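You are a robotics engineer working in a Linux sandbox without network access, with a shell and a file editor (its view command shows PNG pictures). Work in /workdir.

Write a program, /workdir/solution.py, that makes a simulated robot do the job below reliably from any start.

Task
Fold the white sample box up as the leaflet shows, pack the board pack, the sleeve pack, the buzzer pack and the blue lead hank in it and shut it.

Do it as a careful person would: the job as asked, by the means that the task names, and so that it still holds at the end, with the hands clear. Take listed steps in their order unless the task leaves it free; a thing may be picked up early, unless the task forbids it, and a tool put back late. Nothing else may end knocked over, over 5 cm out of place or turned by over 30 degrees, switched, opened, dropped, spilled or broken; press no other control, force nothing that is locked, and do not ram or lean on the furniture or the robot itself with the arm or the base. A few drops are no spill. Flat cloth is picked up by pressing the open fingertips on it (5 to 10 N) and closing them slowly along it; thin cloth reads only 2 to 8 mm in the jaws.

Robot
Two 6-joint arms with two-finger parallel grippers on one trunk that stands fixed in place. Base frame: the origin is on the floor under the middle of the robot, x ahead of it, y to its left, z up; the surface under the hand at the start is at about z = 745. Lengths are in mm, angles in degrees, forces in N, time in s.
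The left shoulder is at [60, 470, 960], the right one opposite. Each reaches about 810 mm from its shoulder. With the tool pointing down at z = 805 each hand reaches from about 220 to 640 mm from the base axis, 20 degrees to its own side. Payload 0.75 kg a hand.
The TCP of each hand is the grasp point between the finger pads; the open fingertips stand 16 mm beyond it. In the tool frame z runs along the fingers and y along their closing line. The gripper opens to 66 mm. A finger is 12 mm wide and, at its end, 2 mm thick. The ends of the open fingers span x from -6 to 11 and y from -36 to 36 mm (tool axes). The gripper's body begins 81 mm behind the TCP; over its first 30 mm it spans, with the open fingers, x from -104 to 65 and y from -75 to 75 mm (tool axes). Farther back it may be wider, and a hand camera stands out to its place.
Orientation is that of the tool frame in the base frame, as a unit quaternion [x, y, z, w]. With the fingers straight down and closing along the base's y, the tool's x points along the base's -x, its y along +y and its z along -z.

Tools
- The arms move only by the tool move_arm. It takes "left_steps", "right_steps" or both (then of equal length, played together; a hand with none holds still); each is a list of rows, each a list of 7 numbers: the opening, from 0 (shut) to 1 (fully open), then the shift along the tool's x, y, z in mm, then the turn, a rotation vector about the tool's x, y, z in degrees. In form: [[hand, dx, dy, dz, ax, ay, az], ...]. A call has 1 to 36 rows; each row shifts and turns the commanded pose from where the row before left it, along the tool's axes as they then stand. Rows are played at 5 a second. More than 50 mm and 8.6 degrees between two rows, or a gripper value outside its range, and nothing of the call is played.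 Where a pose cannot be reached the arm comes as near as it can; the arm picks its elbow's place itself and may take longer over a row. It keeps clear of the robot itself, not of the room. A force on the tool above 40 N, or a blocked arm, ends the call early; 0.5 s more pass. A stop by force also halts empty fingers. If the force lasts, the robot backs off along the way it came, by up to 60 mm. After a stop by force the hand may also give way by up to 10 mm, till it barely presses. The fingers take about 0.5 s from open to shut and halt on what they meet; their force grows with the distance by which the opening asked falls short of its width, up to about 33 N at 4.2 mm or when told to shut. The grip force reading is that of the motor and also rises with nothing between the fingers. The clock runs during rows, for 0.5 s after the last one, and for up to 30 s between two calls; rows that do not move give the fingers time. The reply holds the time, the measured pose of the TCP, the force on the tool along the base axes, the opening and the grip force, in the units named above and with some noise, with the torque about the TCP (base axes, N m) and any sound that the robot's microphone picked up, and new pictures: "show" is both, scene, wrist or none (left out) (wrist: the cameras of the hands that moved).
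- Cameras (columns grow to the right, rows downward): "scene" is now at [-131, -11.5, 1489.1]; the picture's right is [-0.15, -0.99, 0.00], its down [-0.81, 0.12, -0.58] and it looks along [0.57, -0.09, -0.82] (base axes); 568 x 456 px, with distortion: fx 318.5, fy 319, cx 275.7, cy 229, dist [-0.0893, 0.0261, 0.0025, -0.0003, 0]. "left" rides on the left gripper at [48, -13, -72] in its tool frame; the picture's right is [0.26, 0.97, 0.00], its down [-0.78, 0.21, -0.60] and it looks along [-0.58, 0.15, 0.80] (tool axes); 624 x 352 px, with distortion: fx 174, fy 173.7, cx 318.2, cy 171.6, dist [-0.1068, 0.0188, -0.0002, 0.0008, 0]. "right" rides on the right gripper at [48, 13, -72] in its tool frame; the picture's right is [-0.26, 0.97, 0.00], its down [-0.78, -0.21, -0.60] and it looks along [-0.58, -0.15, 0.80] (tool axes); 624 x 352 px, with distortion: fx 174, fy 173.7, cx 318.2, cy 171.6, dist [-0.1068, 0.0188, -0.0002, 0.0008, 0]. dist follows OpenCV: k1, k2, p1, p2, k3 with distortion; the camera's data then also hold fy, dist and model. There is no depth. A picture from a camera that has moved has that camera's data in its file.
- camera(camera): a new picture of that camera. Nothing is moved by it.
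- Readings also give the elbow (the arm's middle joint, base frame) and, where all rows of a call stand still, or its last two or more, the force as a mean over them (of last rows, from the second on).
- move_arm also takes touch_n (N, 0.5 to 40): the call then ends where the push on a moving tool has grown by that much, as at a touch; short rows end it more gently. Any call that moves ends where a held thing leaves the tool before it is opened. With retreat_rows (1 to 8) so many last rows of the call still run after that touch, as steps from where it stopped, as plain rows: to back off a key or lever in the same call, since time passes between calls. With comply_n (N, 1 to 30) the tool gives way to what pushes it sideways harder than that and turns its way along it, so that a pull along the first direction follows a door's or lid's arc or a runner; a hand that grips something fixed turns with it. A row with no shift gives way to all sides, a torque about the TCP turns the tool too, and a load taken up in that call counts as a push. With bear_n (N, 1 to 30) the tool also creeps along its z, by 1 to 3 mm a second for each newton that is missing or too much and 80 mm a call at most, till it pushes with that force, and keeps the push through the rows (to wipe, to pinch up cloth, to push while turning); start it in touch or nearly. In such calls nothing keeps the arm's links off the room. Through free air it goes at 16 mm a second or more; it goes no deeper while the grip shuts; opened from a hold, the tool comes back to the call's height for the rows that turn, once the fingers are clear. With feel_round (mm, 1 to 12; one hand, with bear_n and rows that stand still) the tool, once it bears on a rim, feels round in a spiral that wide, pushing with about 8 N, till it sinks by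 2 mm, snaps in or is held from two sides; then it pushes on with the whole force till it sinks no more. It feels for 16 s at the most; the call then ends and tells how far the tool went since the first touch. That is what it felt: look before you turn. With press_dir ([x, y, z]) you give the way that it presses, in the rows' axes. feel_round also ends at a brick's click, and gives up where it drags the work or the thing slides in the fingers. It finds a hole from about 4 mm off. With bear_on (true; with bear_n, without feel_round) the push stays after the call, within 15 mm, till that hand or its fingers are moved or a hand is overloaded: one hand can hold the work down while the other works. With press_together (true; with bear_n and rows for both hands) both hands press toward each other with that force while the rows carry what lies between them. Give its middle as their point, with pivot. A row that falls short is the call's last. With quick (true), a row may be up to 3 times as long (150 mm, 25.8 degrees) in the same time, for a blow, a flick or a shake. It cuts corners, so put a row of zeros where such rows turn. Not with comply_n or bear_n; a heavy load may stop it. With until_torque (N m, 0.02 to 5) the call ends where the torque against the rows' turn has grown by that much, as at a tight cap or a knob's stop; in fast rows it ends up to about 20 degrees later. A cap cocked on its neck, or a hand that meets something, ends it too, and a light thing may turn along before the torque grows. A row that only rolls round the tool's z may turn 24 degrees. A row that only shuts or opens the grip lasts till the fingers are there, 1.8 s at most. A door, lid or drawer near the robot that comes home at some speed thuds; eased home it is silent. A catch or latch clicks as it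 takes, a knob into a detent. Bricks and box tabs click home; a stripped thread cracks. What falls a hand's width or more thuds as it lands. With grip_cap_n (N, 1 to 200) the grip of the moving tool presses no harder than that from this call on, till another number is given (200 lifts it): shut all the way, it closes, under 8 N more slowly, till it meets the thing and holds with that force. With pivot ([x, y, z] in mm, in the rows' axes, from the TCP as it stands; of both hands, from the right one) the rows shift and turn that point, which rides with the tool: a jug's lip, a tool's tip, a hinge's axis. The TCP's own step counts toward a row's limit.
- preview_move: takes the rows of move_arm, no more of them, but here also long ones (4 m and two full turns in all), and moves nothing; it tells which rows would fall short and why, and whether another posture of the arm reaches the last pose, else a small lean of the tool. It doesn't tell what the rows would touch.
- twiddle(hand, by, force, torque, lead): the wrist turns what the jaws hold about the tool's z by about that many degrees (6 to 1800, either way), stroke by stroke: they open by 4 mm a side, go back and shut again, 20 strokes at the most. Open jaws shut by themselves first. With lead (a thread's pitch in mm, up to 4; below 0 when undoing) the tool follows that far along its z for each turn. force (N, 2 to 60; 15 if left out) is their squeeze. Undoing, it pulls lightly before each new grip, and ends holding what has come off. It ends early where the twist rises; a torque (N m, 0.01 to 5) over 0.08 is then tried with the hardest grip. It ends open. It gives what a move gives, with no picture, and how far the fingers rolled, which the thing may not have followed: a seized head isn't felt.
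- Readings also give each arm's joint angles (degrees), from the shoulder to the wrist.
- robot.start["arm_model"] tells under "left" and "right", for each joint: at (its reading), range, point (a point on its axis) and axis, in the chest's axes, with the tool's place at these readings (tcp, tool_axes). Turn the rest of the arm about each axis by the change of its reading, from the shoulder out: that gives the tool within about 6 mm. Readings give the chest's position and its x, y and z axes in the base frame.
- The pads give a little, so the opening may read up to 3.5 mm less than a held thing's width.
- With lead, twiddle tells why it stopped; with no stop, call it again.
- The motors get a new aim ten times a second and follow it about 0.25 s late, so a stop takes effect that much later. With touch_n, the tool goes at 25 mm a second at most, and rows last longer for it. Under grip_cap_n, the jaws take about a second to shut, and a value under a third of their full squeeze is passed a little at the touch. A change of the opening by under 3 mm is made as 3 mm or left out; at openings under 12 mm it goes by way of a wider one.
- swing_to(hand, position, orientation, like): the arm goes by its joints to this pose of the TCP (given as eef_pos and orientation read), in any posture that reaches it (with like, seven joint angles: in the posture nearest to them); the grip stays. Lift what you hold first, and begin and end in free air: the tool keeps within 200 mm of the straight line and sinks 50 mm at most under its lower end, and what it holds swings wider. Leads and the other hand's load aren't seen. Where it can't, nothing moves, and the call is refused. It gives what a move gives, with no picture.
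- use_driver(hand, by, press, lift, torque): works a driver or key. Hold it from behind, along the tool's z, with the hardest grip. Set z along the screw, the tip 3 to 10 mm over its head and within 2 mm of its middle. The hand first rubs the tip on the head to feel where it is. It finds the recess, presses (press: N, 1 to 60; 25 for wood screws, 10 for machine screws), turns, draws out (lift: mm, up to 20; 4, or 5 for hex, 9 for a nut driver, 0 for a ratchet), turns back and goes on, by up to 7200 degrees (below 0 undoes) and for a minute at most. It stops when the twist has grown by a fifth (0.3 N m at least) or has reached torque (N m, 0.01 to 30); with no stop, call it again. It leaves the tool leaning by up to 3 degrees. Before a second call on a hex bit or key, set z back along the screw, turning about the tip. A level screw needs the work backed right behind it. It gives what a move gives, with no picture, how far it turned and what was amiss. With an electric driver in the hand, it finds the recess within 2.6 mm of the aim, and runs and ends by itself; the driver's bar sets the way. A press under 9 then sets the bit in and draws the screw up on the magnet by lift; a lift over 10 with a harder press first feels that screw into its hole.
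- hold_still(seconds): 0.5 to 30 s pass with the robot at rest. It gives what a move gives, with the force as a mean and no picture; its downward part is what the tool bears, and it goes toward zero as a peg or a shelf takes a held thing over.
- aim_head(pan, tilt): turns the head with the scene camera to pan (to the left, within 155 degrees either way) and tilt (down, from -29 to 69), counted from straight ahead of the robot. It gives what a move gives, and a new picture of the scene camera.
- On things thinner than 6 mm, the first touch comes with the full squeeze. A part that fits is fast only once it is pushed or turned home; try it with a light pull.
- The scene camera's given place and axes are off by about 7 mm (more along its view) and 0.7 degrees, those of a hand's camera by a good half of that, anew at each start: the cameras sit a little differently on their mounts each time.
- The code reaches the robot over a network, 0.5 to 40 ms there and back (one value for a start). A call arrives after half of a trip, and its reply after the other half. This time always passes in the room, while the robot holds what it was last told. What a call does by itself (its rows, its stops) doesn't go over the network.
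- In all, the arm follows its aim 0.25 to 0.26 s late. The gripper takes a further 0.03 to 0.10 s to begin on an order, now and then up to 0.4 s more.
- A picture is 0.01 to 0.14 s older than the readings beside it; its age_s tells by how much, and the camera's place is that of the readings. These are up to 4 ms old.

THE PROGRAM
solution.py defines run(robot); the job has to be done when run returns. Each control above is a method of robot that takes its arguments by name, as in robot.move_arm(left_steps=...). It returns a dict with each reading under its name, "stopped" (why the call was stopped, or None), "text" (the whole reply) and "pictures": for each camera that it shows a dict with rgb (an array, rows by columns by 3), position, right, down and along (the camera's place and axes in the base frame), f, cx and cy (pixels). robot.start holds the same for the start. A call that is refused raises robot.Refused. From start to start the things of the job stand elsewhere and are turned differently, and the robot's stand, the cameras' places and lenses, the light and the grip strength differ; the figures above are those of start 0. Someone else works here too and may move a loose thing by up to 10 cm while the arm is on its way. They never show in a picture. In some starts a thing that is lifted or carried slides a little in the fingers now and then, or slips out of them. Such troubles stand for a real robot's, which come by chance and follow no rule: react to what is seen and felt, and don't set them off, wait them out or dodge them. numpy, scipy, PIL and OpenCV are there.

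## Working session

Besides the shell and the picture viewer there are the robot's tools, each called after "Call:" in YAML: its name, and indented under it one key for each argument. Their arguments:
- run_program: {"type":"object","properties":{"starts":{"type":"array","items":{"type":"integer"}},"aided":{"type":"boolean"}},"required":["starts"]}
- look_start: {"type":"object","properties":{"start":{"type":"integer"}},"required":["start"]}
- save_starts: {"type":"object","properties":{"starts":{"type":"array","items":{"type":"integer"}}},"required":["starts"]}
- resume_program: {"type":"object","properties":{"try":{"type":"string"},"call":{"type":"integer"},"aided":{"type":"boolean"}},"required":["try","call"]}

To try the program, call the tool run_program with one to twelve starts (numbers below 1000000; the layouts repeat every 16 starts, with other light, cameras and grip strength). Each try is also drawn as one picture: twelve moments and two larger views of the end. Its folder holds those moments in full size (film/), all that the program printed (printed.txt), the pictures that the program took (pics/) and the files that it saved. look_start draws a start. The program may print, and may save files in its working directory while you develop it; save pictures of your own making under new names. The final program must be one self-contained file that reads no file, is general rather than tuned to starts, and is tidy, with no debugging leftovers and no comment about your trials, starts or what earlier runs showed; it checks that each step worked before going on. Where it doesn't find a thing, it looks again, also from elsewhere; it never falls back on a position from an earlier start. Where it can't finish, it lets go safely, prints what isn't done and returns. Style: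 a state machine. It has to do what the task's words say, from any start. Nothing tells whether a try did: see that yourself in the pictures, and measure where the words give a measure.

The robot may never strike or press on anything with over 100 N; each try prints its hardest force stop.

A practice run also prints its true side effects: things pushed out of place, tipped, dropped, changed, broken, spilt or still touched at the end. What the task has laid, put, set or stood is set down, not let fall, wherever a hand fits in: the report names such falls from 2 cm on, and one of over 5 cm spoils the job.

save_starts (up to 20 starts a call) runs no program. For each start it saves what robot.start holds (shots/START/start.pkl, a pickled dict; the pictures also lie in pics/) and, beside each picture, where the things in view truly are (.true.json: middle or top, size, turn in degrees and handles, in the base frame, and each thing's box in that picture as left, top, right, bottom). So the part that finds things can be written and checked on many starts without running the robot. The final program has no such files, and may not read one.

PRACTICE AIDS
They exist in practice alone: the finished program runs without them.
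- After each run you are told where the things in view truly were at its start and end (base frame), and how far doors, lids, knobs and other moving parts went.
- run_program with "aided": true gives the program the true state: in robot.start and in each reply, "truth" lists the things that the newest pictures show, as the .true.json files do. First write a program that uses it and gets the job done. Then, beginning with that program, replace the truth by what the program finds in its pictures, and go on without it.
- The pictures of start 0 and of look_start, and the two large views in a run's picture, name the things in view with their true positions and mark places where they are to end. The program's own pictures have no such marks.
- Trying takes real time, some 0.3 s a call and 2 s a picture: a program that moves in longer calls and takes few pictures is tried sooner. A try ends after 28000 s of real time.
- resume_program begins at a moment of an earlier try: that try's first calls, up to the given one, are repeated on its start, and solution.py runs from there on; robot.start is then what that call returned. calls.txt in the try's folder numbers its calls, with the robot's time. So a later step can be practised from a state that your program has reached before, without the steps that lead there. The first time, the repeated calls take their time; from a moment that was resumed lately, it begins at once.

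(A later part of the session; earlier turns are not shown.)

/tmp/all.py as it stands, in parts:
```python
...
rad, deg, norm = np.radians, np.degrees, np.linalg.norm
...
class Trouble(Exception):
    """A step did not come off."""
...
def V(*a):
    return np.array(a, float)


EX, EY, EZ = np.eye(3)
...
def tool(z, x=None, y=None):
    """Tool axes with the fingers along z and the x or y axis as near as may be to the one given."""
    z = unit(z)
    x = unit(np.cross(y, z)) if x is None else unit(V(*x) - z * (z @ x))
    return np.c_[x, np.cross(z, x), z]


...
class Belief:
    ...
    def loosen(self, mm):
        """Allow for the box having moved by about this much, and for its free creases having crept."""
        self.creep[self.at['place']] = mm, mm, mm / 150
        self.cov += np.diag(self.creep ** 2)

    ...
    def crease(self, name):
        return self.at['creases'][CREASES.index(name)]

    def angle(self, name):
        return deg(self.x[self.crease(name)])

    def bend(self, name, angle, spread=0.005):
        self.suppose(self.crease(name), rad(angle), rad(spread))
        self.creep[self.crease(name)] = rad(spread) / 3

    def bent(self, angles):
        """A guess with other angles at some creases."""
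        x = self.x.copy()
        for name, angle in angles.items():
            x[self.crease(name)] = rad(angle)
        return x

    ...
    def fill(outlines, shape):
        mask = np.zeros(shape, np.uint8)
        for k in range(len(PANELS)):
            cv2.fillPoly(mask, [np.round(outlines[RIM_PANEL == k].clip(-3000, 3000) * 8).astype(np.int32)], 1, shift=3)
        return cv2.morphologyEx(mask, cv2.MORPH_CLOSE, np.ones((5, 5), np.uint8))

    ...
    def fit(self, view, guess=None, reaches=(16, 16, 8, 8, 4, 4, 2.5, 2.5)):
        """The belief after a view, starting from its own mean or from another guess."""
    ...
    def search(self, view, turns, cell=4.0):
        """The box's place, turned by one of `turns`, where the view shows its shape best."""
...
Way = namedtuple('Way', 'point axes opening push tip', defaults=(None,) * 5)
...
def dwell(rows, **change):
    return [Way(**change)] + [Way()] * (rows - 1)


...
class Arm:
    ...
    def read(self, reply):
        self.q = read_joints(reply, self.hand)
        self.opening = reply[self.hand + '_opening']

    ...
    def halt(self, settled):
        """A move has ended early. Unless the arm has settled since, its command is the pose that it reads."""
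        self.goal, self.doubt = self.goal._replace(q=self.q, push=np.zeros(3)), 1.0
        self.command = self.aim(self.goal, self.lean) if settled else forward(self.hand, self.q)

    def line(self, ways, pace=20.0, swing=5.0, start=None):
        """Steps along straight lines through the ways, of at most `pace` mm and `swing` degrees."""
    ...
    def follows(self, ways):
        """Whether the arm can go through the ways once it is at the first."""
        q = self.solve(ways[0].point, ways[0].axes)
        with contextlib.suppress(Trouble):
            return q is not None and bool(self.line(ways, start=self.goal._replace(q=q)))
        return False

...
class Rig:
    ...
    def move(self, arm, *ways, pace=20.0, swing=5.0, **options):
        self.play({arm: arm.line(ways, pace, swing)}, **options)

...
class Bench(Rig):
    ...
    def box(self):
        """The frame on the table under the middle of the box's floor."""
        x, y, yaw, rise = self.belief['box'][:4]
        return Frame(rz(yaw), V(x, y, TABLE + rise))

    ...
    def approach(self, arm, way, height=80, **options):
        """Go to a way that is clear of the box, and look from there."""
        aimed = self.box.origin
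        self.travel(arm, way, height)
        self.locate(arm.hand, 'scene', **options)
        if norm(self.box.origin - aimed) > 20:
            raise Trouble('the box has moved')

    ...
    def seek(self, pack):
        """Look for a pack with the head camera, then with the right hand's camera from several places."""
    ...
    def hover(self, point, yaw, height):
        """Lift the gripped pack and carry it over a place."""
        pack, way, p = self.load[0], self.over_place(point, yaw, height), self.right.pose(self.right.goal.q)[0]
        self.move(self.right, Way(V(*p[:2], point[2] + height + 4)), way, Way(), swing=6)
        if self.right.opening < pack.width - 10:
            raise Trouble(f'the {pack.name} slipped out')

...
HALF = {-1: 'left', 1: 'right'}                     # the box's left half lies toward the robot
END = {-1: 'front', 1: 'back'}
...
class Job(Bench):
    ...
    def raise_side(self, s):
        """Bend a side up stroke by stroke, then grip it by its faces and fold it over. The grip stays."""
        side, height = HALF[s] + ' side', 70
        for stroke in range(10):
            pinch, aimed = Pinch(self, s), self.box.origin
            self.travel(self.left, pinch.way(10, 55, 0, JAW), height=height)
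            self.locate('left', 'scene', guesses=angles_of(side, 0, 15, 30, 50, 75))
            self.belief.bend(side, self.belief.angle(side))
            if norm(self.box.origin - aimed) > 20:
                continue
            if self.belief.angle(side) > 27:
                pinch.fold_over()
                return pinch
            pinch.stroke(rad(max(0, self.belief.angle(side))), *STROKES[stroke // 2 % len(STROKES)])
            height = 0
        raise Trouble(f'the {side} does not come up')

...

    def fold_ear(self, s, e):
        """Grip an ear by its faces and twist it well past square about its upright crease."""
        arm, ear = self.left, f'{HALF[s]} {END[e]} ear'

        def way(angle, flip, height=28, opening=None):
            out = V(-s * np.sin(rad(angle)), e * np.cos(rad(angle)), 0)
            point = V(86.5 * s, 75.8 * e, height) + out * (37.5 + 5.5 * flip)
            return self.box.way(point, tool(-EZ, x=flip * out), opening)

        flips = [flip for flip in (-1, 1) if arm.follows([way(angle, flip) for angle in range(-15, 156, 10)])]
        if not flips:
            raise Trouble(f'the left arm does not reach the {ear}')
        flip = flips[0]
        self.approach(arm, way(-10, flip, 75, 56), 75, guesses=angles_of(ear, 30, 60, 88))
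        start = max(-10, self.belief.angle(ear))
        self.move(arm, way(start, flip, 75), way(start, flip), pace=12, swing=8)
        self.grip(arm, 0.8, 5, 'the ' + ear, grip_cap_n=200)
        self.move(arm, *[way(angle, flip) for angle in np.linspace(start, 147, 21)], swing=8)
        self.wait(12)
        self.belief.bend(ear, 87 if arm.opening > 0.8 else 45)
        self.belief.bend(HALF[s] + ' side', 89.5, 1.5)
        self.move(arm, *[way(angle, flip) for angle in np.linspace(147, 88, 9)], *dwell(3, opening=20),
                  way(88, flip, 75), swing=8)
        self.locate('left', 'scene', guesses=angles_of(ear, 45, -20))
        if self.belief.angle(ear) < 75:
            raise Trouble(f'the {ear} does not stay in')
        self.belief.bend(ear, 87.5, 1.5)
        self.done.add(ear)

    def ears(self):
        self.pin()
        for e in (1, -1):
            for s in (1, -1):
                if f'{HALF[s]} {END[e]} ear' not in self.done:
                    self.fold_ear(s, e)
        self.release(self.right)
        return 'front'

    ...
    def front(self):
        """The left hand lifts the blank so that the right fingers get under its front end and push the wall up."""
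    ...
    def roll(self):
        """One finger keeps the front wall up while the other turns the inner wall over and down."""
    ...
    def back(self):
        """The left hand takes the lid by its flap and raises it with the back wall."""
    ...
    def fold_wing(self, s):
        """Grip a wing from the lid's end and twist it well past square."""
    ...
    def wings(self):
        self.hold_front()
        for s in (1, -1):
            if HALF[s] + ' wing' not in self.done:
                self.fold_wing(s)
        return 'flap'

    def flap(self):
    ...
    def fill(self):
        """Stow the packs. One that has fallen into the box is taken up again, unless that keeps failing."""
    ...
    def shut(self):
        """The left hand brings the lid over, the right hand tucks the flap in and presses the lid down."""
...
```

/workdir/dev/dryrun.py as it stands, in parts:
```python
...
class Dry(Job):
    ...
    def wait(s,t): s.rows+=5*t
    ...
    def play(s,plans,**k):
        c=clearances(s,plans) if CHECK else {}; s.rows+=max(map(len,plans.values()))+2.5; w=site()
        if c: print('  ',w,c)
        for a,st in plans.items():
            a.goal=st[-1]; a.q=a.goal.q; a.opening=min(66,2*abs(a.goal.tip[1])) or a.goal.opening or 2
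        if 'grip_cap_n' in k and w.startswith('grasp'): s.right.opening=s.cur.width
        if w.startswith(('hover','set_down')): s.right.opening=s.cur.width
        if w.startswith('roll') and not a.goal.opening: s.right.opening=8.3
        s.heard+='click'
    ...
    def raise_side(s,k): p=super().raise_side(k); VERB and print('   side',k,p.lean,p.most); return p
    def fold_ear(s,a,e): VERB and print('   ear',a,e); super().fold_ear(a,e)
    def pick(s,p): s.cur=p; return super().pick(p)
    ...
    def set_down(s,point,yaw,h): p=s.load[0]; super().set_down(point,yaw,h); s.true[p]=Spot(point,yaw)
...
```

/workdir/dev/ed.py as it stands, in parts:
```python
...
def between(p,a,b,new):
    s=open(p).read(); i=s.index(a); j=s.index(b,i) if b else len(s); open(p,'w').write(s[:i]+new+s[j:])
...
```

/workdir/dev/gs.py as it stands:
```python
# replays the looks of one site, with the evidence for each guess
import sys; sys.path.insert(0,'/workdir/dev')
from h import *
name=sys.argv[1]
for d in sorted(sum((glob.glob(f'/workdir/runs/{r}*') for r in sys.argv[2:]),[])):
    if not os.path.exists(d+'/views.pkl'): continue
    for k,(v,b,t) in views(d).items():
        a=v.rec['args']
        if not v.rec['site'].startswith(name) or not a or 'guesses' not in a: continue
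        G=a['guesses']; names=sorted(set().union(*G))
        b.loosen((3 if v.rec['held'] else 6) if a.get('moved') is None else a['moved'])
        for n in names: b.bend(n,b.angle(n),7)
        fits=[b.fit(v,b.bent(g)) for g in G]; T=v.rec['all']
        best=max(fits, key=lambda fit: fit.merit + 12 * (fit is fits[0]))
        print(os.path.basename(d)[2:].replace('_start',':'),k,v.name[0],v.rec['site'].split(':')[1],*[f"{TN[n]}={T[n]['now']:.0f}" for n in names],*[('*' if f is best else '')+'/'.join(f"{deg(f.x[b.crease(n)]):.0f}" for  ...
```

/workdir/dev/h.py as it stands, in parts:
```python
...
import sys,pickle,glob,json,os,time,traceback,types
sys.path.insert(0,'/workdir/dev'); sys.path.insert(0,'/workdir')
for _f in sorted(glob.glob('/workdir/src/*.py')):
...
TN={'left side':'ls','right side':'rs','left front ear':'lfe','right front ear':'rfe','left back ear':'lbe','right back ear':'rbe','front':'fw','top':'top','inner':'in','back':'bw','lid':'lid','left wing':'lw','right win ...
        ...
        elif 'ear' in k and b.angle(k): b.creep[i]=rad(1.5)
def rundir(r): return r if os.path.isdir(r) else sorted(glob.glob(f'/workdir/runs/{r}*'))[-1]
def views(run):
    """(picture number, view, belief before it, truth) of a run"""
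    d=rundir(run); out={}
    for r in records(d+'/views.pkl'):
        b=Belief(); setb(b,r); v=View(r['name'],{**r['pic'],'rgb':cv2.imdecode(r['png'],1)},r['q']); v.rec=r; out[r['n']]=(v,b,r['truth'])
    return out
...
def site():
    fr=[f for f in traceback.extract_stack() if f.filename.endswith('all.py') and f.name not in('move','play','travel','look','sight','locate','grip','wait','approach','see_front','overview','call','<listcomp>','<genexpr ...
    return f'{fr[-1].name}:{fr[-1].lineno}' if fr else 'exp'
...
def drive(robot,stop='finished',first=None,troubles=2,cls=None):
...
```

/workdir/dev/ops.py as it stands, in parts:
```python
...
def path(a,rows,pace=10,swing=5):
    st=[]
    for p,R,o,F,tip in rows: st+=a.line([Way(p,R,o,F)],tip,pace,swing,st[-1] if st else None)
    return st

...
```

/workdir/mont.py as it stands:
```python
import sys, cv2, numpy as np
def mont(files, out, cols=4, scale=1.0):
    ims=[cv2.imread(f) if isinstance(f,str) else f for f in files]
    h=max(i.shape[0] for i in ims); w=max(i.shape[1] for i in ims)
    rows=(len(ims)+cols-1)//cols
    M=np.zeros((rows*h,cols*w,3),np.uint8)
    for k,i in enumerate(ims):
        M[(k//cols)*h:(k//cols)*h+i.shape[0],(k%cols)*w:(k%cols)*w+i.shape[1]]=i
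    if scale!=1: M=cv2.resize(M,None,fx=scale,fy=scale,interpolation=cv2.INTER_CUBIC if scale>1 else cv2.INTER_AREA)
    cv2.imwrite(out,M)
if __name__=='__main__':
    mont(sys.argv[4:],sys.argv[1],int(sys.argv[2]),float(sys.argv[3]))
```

View /tmp/o.png

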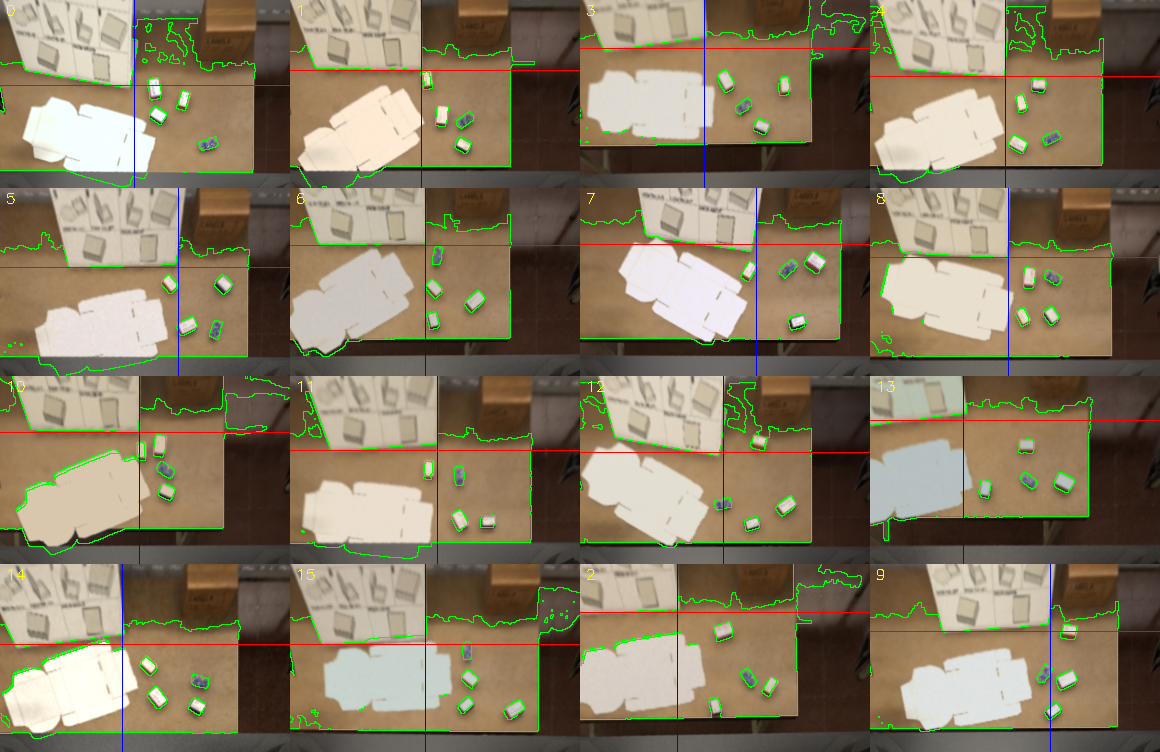

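```bash
cd /workdir && cat > dev/margins.py <<'E'
# for each look with guesses: by how much the right answer beats the best wrong one
import sys; sys.path.insert(0,'/workdir/dev')
from h import *
import collections
R=collections.defaultdict(list)
for d in sorted(sum((glob.glob(f'/workdir/runs/{r}*') for r in sys.argv[1:]),[])):
    if not os.path.exists(d+'/views.pkl'): continue
    cnt=Counter()
    for k,(v,b,t) in views(d).items():
        a=v.rec['args']
        if not a or 'guesses' not in a or len(a['guesses'])<2 or 'ear' in v.rec['site'].split(':')[0][-3:]: continue
        G=a['guesses']; names=sorted(set().union(*G))
        b.loosen((3 if v.rec['held'] else 6) if a.get('moved') is None else a['moved'])
        for n in names: b.bend(n,b.angle(n),7)
        fits=[b.fit(v,b.bent(g)) for g in G]; T=v.rec['all']
        m=[f.merit+max(12,f.good/8)*(f is fits[0]) for f in fits]
        ok=[all(abs(deg(f.x[b.crease(n)])-T[n]['now'])<14 for n in names) for f in fits]
        good=max([x for x,o in zip(m,ok) if o],default=-99); bad=max([x for x,o in zip(m,ok) if not o],default=-99)
        R[(v.rec['site'].split(':')[0],v.name,'/'.join(TN[n] for n in names),int(round(T[names[0]]['now']/30)*30) if 'side' not in names[0] else '')].append((round(good-bad),os.path.basename(d)[1:].replace('_start',':')+f'#{k}'))
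for key,r in R.items():
    r.sort(); print(*key,'n',len(r),'med',r[len(r)//2][0],'low',*[f'{a}({b})' if a<20 else a for a,b in r[:4]])
E
python3 dev/margins.py 054 055 058
```

```text
raise_side left rs  n 95 med 59 low 14(54:7#73) 20 21 22
sides left rs  n 31 med 174 low 150 153 153 159
raise_side left ls  n 109 med 59 low -1(58:28#59) 7(54:7#50) 16(58:28#65) 17(58:26#85)
sides left ls  n 31 med 81 low 48 55 55 59
front right fw/in/top 30 n 28 med 100 low 76 87 92 94
slide_home right fw/in/top 90 n 28 med 130 low 102 108 111 114
back scene bw/lid 0 n 27 med -291 low -350(54:7#194) -342(58:35#207) -338(55:19#207) -335(54:6#214)
fold_wing scene rw 0 n 28 med 113 low 95 97 99 101
fold_wing scene rw 90 n 28 med 62 low 36 47 51 51
fold_wing scene lw 0 n 28 med 55 low 43 46 46 47
fold_wing scene lw 90 n 28 med 113 low 85 93 98 101
flap scene flap 0 n 29 med 86 low 36 57 58 61
flap scene flap 60 n 26 med 95 low 48 53 55 59
inspect scene bw/lid 90 n 24 med 162 low 82 125 127 134
front right fw/in/top 0 n 1 med -122 low -122(54:3#170)
step scene fw/in/top 0 n 1 med 65 low 65
step scene fw/in/top 90 n 1 med -2 low -2(58:17#206)
lock right fw/in/top 90 n 1 med 14 low 14(58:17#215)
back scene bw/lid 30 n 1 med 359 low 359
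```

```bash
cd /workdir && python3 dev/gs.py "" 058_start17 058_start28 | grep "^8:17 2[01][0-9]\|^8:28 [56][0-9]" | cut -c1-200; awk -F'[][]' '$2>=189 && $2<=222' runs/058_start17/log.txt | grep -v "peek\|park\|let_go" | cut -c1-150; grep HEARD runs/058_start17/log.txt; echo; awk -F'[][]' '$2>=100 && $2<=128' runs/058_start18/log.txt | grep -v "peek\|park\|let_go" | cut -c1-130
```

```text
8:17 206 s 1724 fw=90 in=106 top=73 39/-1/-1(238,93) 88/101/79(278,4) 0/0/0(236,99) 35/0/0(238,95) *83/52/47(283,6)
8:17 215 r 1484 fw=90 in=106 top=73 88/53/48(83,9) *88/101/80(97,1) 0/0/0(47,57) 35/0/0(53,55) 50/52/46(45,62)
8:28 53 l 1240 ls=-0 *1(120,2) 1(120,2) 14(104,1) 21(105,1) 33(94,6) 75(75,51)
8:28 59 l 1240 ls=25 -1(111,4) -6(106,4) 23(117,3) *25(119,1) 34(98,3) 76(75,44)
8:28 65 l 1240 ls=43 -13(90,5) -12(95,5) 27(96,2) *40(112,1) 43(111,1) 75(71,38)
[190] carry:934 l [-88.8 -71.3  26.5] lag [ 0.1 -0.5 -0.5] o 1.8 F 12 ls=90 rs=90 fw=36
[191] roll:1444 r [  11.1 -205.3   94.8] lag [-1.1  0.3  0.2] o 0.0 F 15 ls=90 rs?=90 fw=36
[192] roll:1444 SEE right (168, 4) [376.5  24.9  -0.3] err [-1.3 -3.1 -0.3] fw=39/36 top=-1/1 in=-1/1 rs=89/90 ls=89/90
[193] roll:1456 r [ 11.7 -86.2  79.1] lag [-1.7  1.6  0.7] o 0.0 F 14 ls=90 rs=90 fw=83
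[194] roll:1457 r [  8.1 -40.4  55.2] lag [1.9 0.4 1.3] o 50.1 F 17 ls=90 rs=90 fw=80
[195] roll:1462 r [  8.  -54.   27.9] lag [2.  6.6 1.9] o 40.8 F 9 ls=90 rs=90 fw=87
[196] roll:1463 r [ 12.2 -77.7  21.8] lag [0. 0. 0.] o 8.1 F 13 ls=89 rs=90 fw=90
[206] step:1724 SEE scene (283, 6) [376.6  24.   -0.8] err [-0.7 -1.  -0.4] fw=83/90 top=47/73 in=52/106 rs=89/90 ls=88/90
[209] hold_side:1281 l [-86.4  53.8  75.2] lag [-1.6 -1.8 -1.2] o 44.1 F 5 ls=90 rs=90 fw=90
[210] hold_side:1281 SEE left (104, 29) [377.4  24.   -0.9] err [ 0.  -1.  -0.4] fw=83/90 top=47/73 in=52/106 rs=89/90 ls=89/90
[211] hold_side:1282 l [-87.3  29.5  25.7] lag [-0.7 -1.5  0.3] o 44.1 F 12 ls=90 rs=90 fw=90
[212] hold_side:1283 l [-86.2  27.8  25.5] lag [-1.8  0.2  0.5] o 1.8 F 9 ls=90 rs=90 fw=90
[213] hold_side:1284 l [-86.1  28.2  25.3] lag [-0.4 -0.2  0.7] o 1.8 F 11 ls=90 rs=90 fw=90
[214] lock:1484 r [-41.1 -74.7  77.2] lag [ 1.1 -1.1  2.8] o 36.0 F 16 ls=90 rs=90 fw=90
[215] lock:1484 SEE right (97, 1) [380.8  23.1  -1.1] err [ 1.6 -1.3 -0.2] fw=88/90 top=80/73 in=101/106 rs=89/90 ls=89/90
[216] lock:1487 r [-40.8 -76.1  24.9] lag [0.8 0.3 1.1] o 36.0 F 6 ls=90 rs=90 fw=90
[217] slide_home:1470 r [-41.1 -76.7  23.3] lag [1.1 0.9 2.7] o 8.4 F 10 ls=90 rs=89 fw=90
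[218] slide_home:1473 r [-41.1 -76.7  23.3] lag [1.1 0.9 2.7] o 8.7 F 8 ls=90 rs=89 fw=90
[219] slide_home:1474 r [-41.3 -76.9  22.8] lag [ 1.3  1.1 -2.8] o 8.7 F 16 ls=90 rs=89 fw=90
[220] slide_home:1473 r [-41.3 -76.9  22.8] lag [ 1.3  1.1 -2.8] o 8.7 F 16 ls=90 rs=89 fw=90
[221] slide_home:1474 r [-40.4 -76.8  17.3] lag [ 0.4  1.  -3.3] o 8.7 F 16 ls=90 rs=89 fw=90
[222] slide_home:1475 r [-39.7 -75.8  95. ] lag [-0.3 -0.  -0. ] o 25.5 F 8 ls=90 rs=89 fw=90
   HEARD 221 click, click

[100] raise_side:1239 l [78.2  8.2 56.8] lag [-1.7  1.8  1.2] o 66.0 F 18 ls=74 rs=12
[101] raise_side:1240 SEE left (85, 2) [374.9 196.5   0.9] err [ 0.5 -1.5 -0.3] rs=12/12 ls=74/74
[102] stroke:1151 l [74.   9.4 15.8] lag [ 0.9  0.6 -0.8] o 66.0 F 6 ls=74 rs=12
[103] stroke:1152 l [75.   9.1  3. ] lag [-1.2  0.9 -0. ] o 59.5 F 26 ls=74 rs=13
[104] stroke:1159 l [70.5  6.6  2.4] lag [3.9 3.4 2.2] o 46.2 F 17 ls=74 rs=63
[105] stroke:1162 l [82.2 10.  18.9] lag [-1.7 -0.  -1.6] o 66.0 F 16 ls=74 rs=28
[106] raise_side:1239 l [77.9  8.8 59.4] lag [-1.4  1.2 -1.4] o 66.0 F 19 ls=74 rs=28
[107] raise_side:1240 SEE left (94, 1) [366.7 196.5   1.9] err [ 0.3 -1.3 -0.5] rs=27/28 ls=74/74
[108] fold_over:1168 l [75.9  8.6 14.7] lag [0.6 1.4 0.3] o 66.0 F 6 ls=74 rs=28
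[109] fold_over:1169 l [76.9 10.3  3.2] lag [-0.4 -0.3 -0.2] o 66.0 F 18 ls=74 rs=28
[110] fold_over:1170 l [90.1 10.3 18.9] lag [ -6.   -0.3 -15.9] o 9.2 F 28 ls=74 rs=73
TROUBLE in sides call 110: the left hand missed the right side [1260, 1245, 1173]
[120] step:1724 SEE scene (305, 7) [346.4 193.5   0.6] err [ 0.8  0.7 -0.5] rs=27/38 ls=72/74
[122] sides:1257 SEE scene (308, 7) [346.2 193.6   0.6] err [ 0.6  0.8 -0.4] rs=27/38 ls=72/74
[123] raise_side:1239 l [75.4 12.  53.4] lag [ 1.1 -2.   4.6] o 66.0 F 12 ls=74 rs=38
[124] raise_side:1240 SEE left (93, 0) [345.6 193.2   0.6] err [-0.   0.4 -0.4] rs=37/38 ls=72/74
[125] fold_over:1168 l [79.2  8.7 15.3] lag [-2.7  1.3 -0.3] o 66.0 F 15 ls=74 rs=38
[126] fold_over:1169 l [77.7  9.9  3.2] lag [-1.2  0.1 -0.2] o 66.0 F 15 ls=74 rs=38
[127] fold_over:1170 l [87.5 11.8  3.3] lag [-3.3 -1.8 -0.3] o 2.0 F 11 ls=74 rs=89
[128] fold_over:1175 l [82.1 10.   3.1] lag [ 2.4 -0.   1.4] o 2.4 F 11 ls=74 rs=130
```

```bash
cd /workdir && grep -B6 "TROUBLE in sides" runs/058_start{36,23}/log.txt -h | cut -c1-130; grep -h -B3 "fold_over:11\(28\|64\|70\) " runs/05[458]*/log.txt | python3 -c "
import sys,re
L=sys.stdin.read().split('--\n'); out=[]
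for b in L:
    l=b.strip().split('\n'); 
    for i in range(3,len(l),4):
        m=re.search(r'l \[\s*(\S+)\s+(\S+)\s+(\S+?)\s*\]',l[i]); s='rs' if float(m[1])>0 else 'ls'; a=re.search(s+r'=(\d+)/(\d+)',l[i-3])
        if a: out.append((int(a[1]),int(a[2]),s,float(m[3]),int(re.search(r'F (\d+)',l[i])[1]),float(re.search(r' o (\S+)',l[i])[1])))
print(' '.join(f'{a}/{t}{s[0]}:z{z:.0f}'+('!' if o>5 else '') for a,t,s,z,F,o in sorted(out)))"
```

```text
[71] raise_side:1239 l [74.1 11.8 56.2] lag [ 2.4 -1.8  1.8] o 66.0 F 6 
[72] raise_side:1240 SEE left (100, 2) [379.3 221.3  20.2] err [ 4.1  2.5 -0.3] rs=-0/-0
[73] stroke:1151 l [76.2 11.2 14.3] lag [-0.2 -1.2  0.7] o 66.0 F 14 
[74] stroke:1152 l [73.3 10.9  2.8] lag [ 1.7 -0.9  0.2] o 58.1 F 16 
[75] stroke:1159 l [66.   4.8 -1.2] lag [10.9  5.2  5.8] o 41.8 F 15 rs=14
[76] stroke:1162 l [72.2  7.9  3.3] lag [0. 0. 0.] o 64.4 F 5 rs=14
TROUBLE in sides call 76: a move ended early: stopped in row 3 (left hand): the force on the tool passed its limit at 40 N (the re
--
[54] stroke:1162 l [-78.3  10.7  16.5] lag [-2.2 -0.7  0.9] o 65.8 F 18 ls=22
[55] raise_side:1239 l [-74.1  11.   57.2] lag [-2.4 -1.   0.8] o 65.8 F 16 ls=22
[56] raise_side:1240 SEE left (119, 0) [455.3  95.4 -27.6] err [-5.1  5.   0.5] ls=21/22
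[57] stroke:1151 l [-72.4  11.   14.5] lag [-0.2 -1.   0.5] o 65.8 F 9 ls=22
[58] stroke:1152 l [-72.8  12.1   4.9] lag [ 1.2 -2.1 -1.9] o 60.1 F 31 ls=21
[59] stroke:1159 l [-76.6   9.7   5.6] lag [0. 0. 0.] o 57.5 F 9 ls=22
TROUBLE in sides call 59: a move ended early: stopped in row 4 (left hand): the force on the tool passed its limit at 40 N (the re
27/28r:z8 27/28r:z19! 27/29l:z4! 27/31r:z5 28/28l:z5 28/29l:z4 28/29l:z5! 28/30r:z5 29/30l:z3 29/31r:z3 29/31r:z5 29/32r:z2 30/30r:z4 30/31l:z3 30/31r:z5 30/31r:z14 30/32l:z6 30/32r:z6 31/33l:z4 31/33r:z3 32/32l:z4 32/32l:z5 32/33r:z3 32/33r:z5 33/33l:z4 33/33r:z3 33/34r:z2 33/34r:z3 33/34r:z3 33/34r:z3 33/34r:z4 33/35l:z4 34/34r:z4 34/34r:z5 34/35l:z6 34/35r:z4 35/36l:z4 35/36l:z4 35/36l:z6 35/36r:z4 35/37r:z3 36/36r:z3 36/36r:z4 36/37l:z4 36/38l:z3 37/38r:z3 37/40r:z3 37/40r:z3 38/39l:z5 39/40l:z4 39/41r:z6 40/43l:z6 41/42l:z4 43/44l:z5 44/45l:z5 45/46l:z4 47/48l:z3 47/48l:z4 47/49l:z3 47/49l:z5 48/50l:z4 49/50l:z5 49/50l:z5 51/51r:z5 53/54l:z4
```

```bash
cd /workdir && python3 - <<'E'
import sys; sys.path.insert(0,'dev'); from ed import *
sub(E,("            if self.belief.angle(side) > 27:","            if self.belief.angle(side) > 31:"))
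between(E,"    def fold_ear(","    def ears(",'''    def fold_ear(self, s, e):
        """Grip an ear by its faces, twist it well past square about its upright crease, and feel that it stays."""
        arm, ear = self.left, f'{HALF[s]} {END[e]} ear'

        def way(angle, height=28, opening=None):
            out = V(-s * np.sin(rad(angle)), e * np.cos(rad(angle)), 0)
            point = V(86.5 * s, 75.8 * e, height) + out * (37.5 + 5.5 * flip)
            return self.box.way(point, tool(-EZ, x=flip * out), opening)

        def felt(angle, height, opening):
            self.move(arm, way(angle, 62, opening), Way(), way(angle, height), *dwell(5, opening=0), pace=12, swing=8,
                      grip_cap_n=200)
            if 0.8 < arm.opening < 5:
                return True
            self.move(arm, *dwell(3, opening=opening), way(angle, 75))
            return False

        for flip in (-1, 1):
            if arm.follows([way(angle) for angle in range(-15, 156, 10)]):
                break
        self.approach(arm, way(-10, 75, 56), 75)
        start = next((angle for angle in (-10, 65) if felt(angle, 28, 56)), None)
        if start is None:
            raise Trouble(f'the left hand missed the {ear}')
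        self.move(arm, *[way(angle) for angle in np.linspace(start, 147, 21)], swing=8)
        self.wait(12)
        self.belief.bend(ear, 87.5, 1.5)
        self.belief.bend(HALF[s] + ' side', 89.5, 1.5)
        self.move(arm, *[way(angle) for angle in np.linspace(147, 88, 9)], *dwell(3, opening=24), swing=8)
        if not felt(88, 40, 24):
            raise Trouble(f'the {ear} does not stay in')
        self.move(arm, *dwell(3, opening=20), way(88, 75))
        self.done.add(ear)

''')
E
sed -n 1,49p dev/dryrun.py | head -60; sed -n 90,120p dev/dryrun.py
```

```text
# dry runs with a perfect world: python3 dev/dryrun.py LAYOUTS [stop]
import os; os.environ['OMP_NUM_THREADS']='1'
import h
from h import *
from scipy.spatial import cKDTree
def _box(x,y,z,d=9):
    g=[np.linspace(a,b,max(2,int((b-a)/d)+1)) for a,b in (x,y,z)]; P=np.stack(np.meshgrid(*g,indexing='ij'),-1)
    m=np.ones(P.shape[:3],bool); m[1:-1,1:-1,1:-1]=False; return P[m]
import functools
@functools.lru_cache(None)
def hand_points(hand,opening):
    o=opening/2; F=[]
    for z in np.arange(16,-82,-6.):
        k=min(1,(16-z)/66); x0,x1=-6-42*k,6+(8 if z<-35 else 0); t=2+24*k
        for s in (1,-1): F+=[(x,s*(o+y),z) for x in np.linspace(x0,x1,5) for y in (0,t)]
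    cy=-13*SIDE[hand]
    return dict(finger=np.array(F),rail=_box((-35,15),(-78,78),(-107,-81)),cam=_box((38,65),(cy-14,cy+14),(-96,-70)),mount=_box((-104,-35),(-25,25),(-135,-81)),body=_box((-35,15),(-25,25),(-215,-107)))
@functools.lru_cache(None)
def panel_grid(k):
    o=PANELS[k][3]; g=np.stack(np.meshgrid(np.arange(o[:,0].min(),o[:,0].max(),6),np.arange(o[:,1].min(),o[:,1].max(),6)),-1).reshape(-1,2)
    g=np.r_[g[[cv2.pointPolygonTest(o.astype('f4'),tuple(p),False)>=0 for p in g.tolist()]],RIM[RIM_PANEL==list(PANELS).index(k)][:,:2]]
    return np.c_[g,0*g[:,0]]
def clearances(rig,plans):
    n=max(map(len,plans.values())); CP={k:panel_grid(k)@R.T+t for k,R,t in zip(PANELS,*rig.belief.frames())}
    for p,sp in rig.spots.items(): CP[p.name[:6]]=_box((-p.length/2,p.length/2),(-p.width/2,p.width/2),(0,p.height))@rz(sp.yaw).T+sp.point
    names=np.concatenate([[k]*len(p) for k,p in CP.items()]); T=cKDTree(np.vstack(list(CP.values()))); worst={}
    def note(k,d): worst[k]=min(worst.get(k,1e9),d)
    for i in sorted(set(range(0,n,3))|{n-1}):
        cl={}
        for h,a in rig.arms.items():
            st=plans[a][((i+1)*len(plans[a])-1)//n] if a in plans else a.goal; p,R=a.pose(st.q,TCP)
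            cl[h]={k:P@R.T+p for k,P in hand_points(h,round(st.opening)).items()}
            _,_,O,_=chain(h,st.q); fore=O[3]+np.linspace(0,1,12)[:,None]*(O[2]-O[3]); cl[h]['fore']=np.vstack([fore+30*d for d in np.r_[np.eye(3),-np.eye(3)]])
            if a in plans:
                m=np.minimum(st.q-LOW,HIGH-st.q); note(f'{h[0]} q{m.argmin()} limit',deg(m.min())*8); note(f'{h[0]} elbow',(deg(st.q[2])-12)*1.5); note(f'{h[0]} wrist sing',abs(deg(st.q[4]))*2)
                for k,P in cl[h].items():
                    if k!='finger':
                        d,j=T.query(P,distance_upper_bound=30)
                        if d.min()<30: note(f'{h[0]} {k}-{names[j[d.argmin()]]}',d.min())
                        note(f'{h[0]} {k}-table',P[:,2].min()-TABLE)
                    Q=P[(P[:,1]>-10)&(P[:,2]<TABLE+310)]
                    if len(Q): note(f'{h[0]} {k}-leaflet',(rig.leaf+.3*(Q[:,2]-TABLE)-Q[:,0]).min())
                    note(f'{h[0]} {k}-platform',np.maximum(P[:,0]-170,P[:,2]-833).min())
        if norm(cl['left']['rail'][0]-cl['right']['rail'][0])<420:
            Tr=cKDTree(np.vstack(list(cl['right'].values()))); nr=np.concatenate([[k]*len(p) for k,p in cl['right'].items()])
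            for k,P in cl['left'].items():
                d,j=Tr.query(P,distance_upper_bound=30)
                if d.min()<30: note(f'l {k}-r {nr[j[d.argmin()]]}',d.min())
    return {k:round(float(v)) for k,v in worst.items() if v<12}
    def drag(s,p): super().drag(p); s.true[p]=s.spots[p]
    def set_down(s,point,yaw,h): p=s.load[0]; super().set_down(point,yaw,h); s.true[p]=Spot(point,yaw)
CHECK=not os.environ.get('NOCHECK'); VERB=os.environ.get('VERB')
if __name__=='__main__':
    for l in (range(16) if sys.argv[1]=='all' else map(int,sys.argv[1].split(','))):
        j=Dry(l); state='survey'; print('layout',l); stop=sys.argv[2] if len(sys.argv)>2 else 'finished'; frm=sys.argv[3] if len(sys.argv)>3 else 'survey'; C=CHECK; CHECK=False
        try:
            while state!=stop:
                if state==frm: CHECK=C
                state=getattr(j,state)()
        except Trouble as e: print('   TROUBLE',state,e,[t.lineno for t in traceback.extract_tb(sys.exc_info()[2]) if t.filename.endswith('all.py')])
        CHECK=C; VERB and print('   time',j.rows/5)
```

```bash
cd /workdir && python3 - <<'E'
import sys; sys.path.insert(0,'dev'); from ed import *
sub(E,("""            if arm.follows([way(angle) for angle in range(-15, 156, 10)]):
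                break
""","""            if arm.follows([way(angle) for angle in range(-15, 156, 10)]):
                break
        else:
            raise Trouble(f'the left arm does not reach the {ear}')
"""))
sub('/workdir/dev/dryrun.py',("        if w.startswith('roll')","        if w.startswith('felt'): s.left.opening=2\n        if w.startswith('roll')"))
open('/workdir/dev/h.py','a').write('''
def ticket():
    import fcntl
    with open('/tmp/ticket','a+') as f:
        fcntl.flock(f,fcntl.LOCK_EX); f.seek(0); n=len(f.read()); f.write('x'); return n
def faulty(plan):
    """plan: 'state.function.k.fraction[d]' items; the k-th move of that function in that state is cut short (d: its load is dropped)"""
    F={}
    for w in plan.split():
        st,fn,k,fr=w.split('.'); F[st,fn,int(k)]=int(fr.rstrip('d'))/100,fr.endswith('d')
    class Faulty(Dev):
        seen=Counter(); now=[None]
        def step(s,state): s.now[0]=state; return super().step(state)
        def play(s,plans,**k):
            key=s.now[0],site().split(':')[0]; s.seen[key]+=1; f=F.pop((*key,s.seen[key]),None)
            if not f: return super().play(plans,**k)
            k.pop('free',None); super().play({a:st[:max(1,int(len(st)*f[0]))] for a,st in plans.items()},**k)
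            if f[1]:
                a=s.right; super().play({a:a.line(dwell(4,opening=a.opening+14)+dwell(4,opening=0))})
            for a in s.arms.values(): a.halt(settled=True)
            raise Trouble(f'FAULT {key[1]}.{s.seen[key]}')
    print('plan',plan); return Faulty
''')
E
python3 dev/dryrun.py 12,3 front ears 2>&1 | tail -12; rm -f /tmp/ticket; cat > solution.py <<'E'
import sys; sys.path.insert(0,'/workdir/dev')
from h import *
WATCH[:]=['front','top','inner','back','lid','flap','left wing','right wing']
PLANS=['front.front.4.50 back.back.4.50 fill.hover.1.97d shut.shut.5.70',
'roll.roll.2.70 wings.fold_wing.4.50 fill.hover.2.60d shut.shut.7.50',
'roll.roll.3.60 flap.flap.4.50 fill.hover.4.97d shut.shut.8.70',
'roll.roll.4.60 back.back.6.50 fill.hover.3.75d shut.shut.9.70',
'front.front.6.30 wings.fold_wing.9.80 fill.hover.1.25d shut.shut.10.70',
'ears.fold_ear.2.60 back.back.5.50 fill.set_down.1.50 shut.shut.6.80',
'ears.fold_ear.6.90 front.front.5.60 back.back.4.85 shut.shut.5.30',
'roll.roll.3.90 wings.fold_wing.4.85 flap.flap.4.90 shut.shut.8.30']
def run(robot): drive(robot,troubles=9,cls=faulty(PLANS[ticket()%len(PLANS)]))
E
```

```text
layout 12
   fold_ear:1396 {'l mount-r cam': 5}
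   release:1312 {'r mount-table': 11}
layout 3
   fold_ear:1396 {'l mount-r cam': 5}
   release:1312 {'r mount-table': 11}
```

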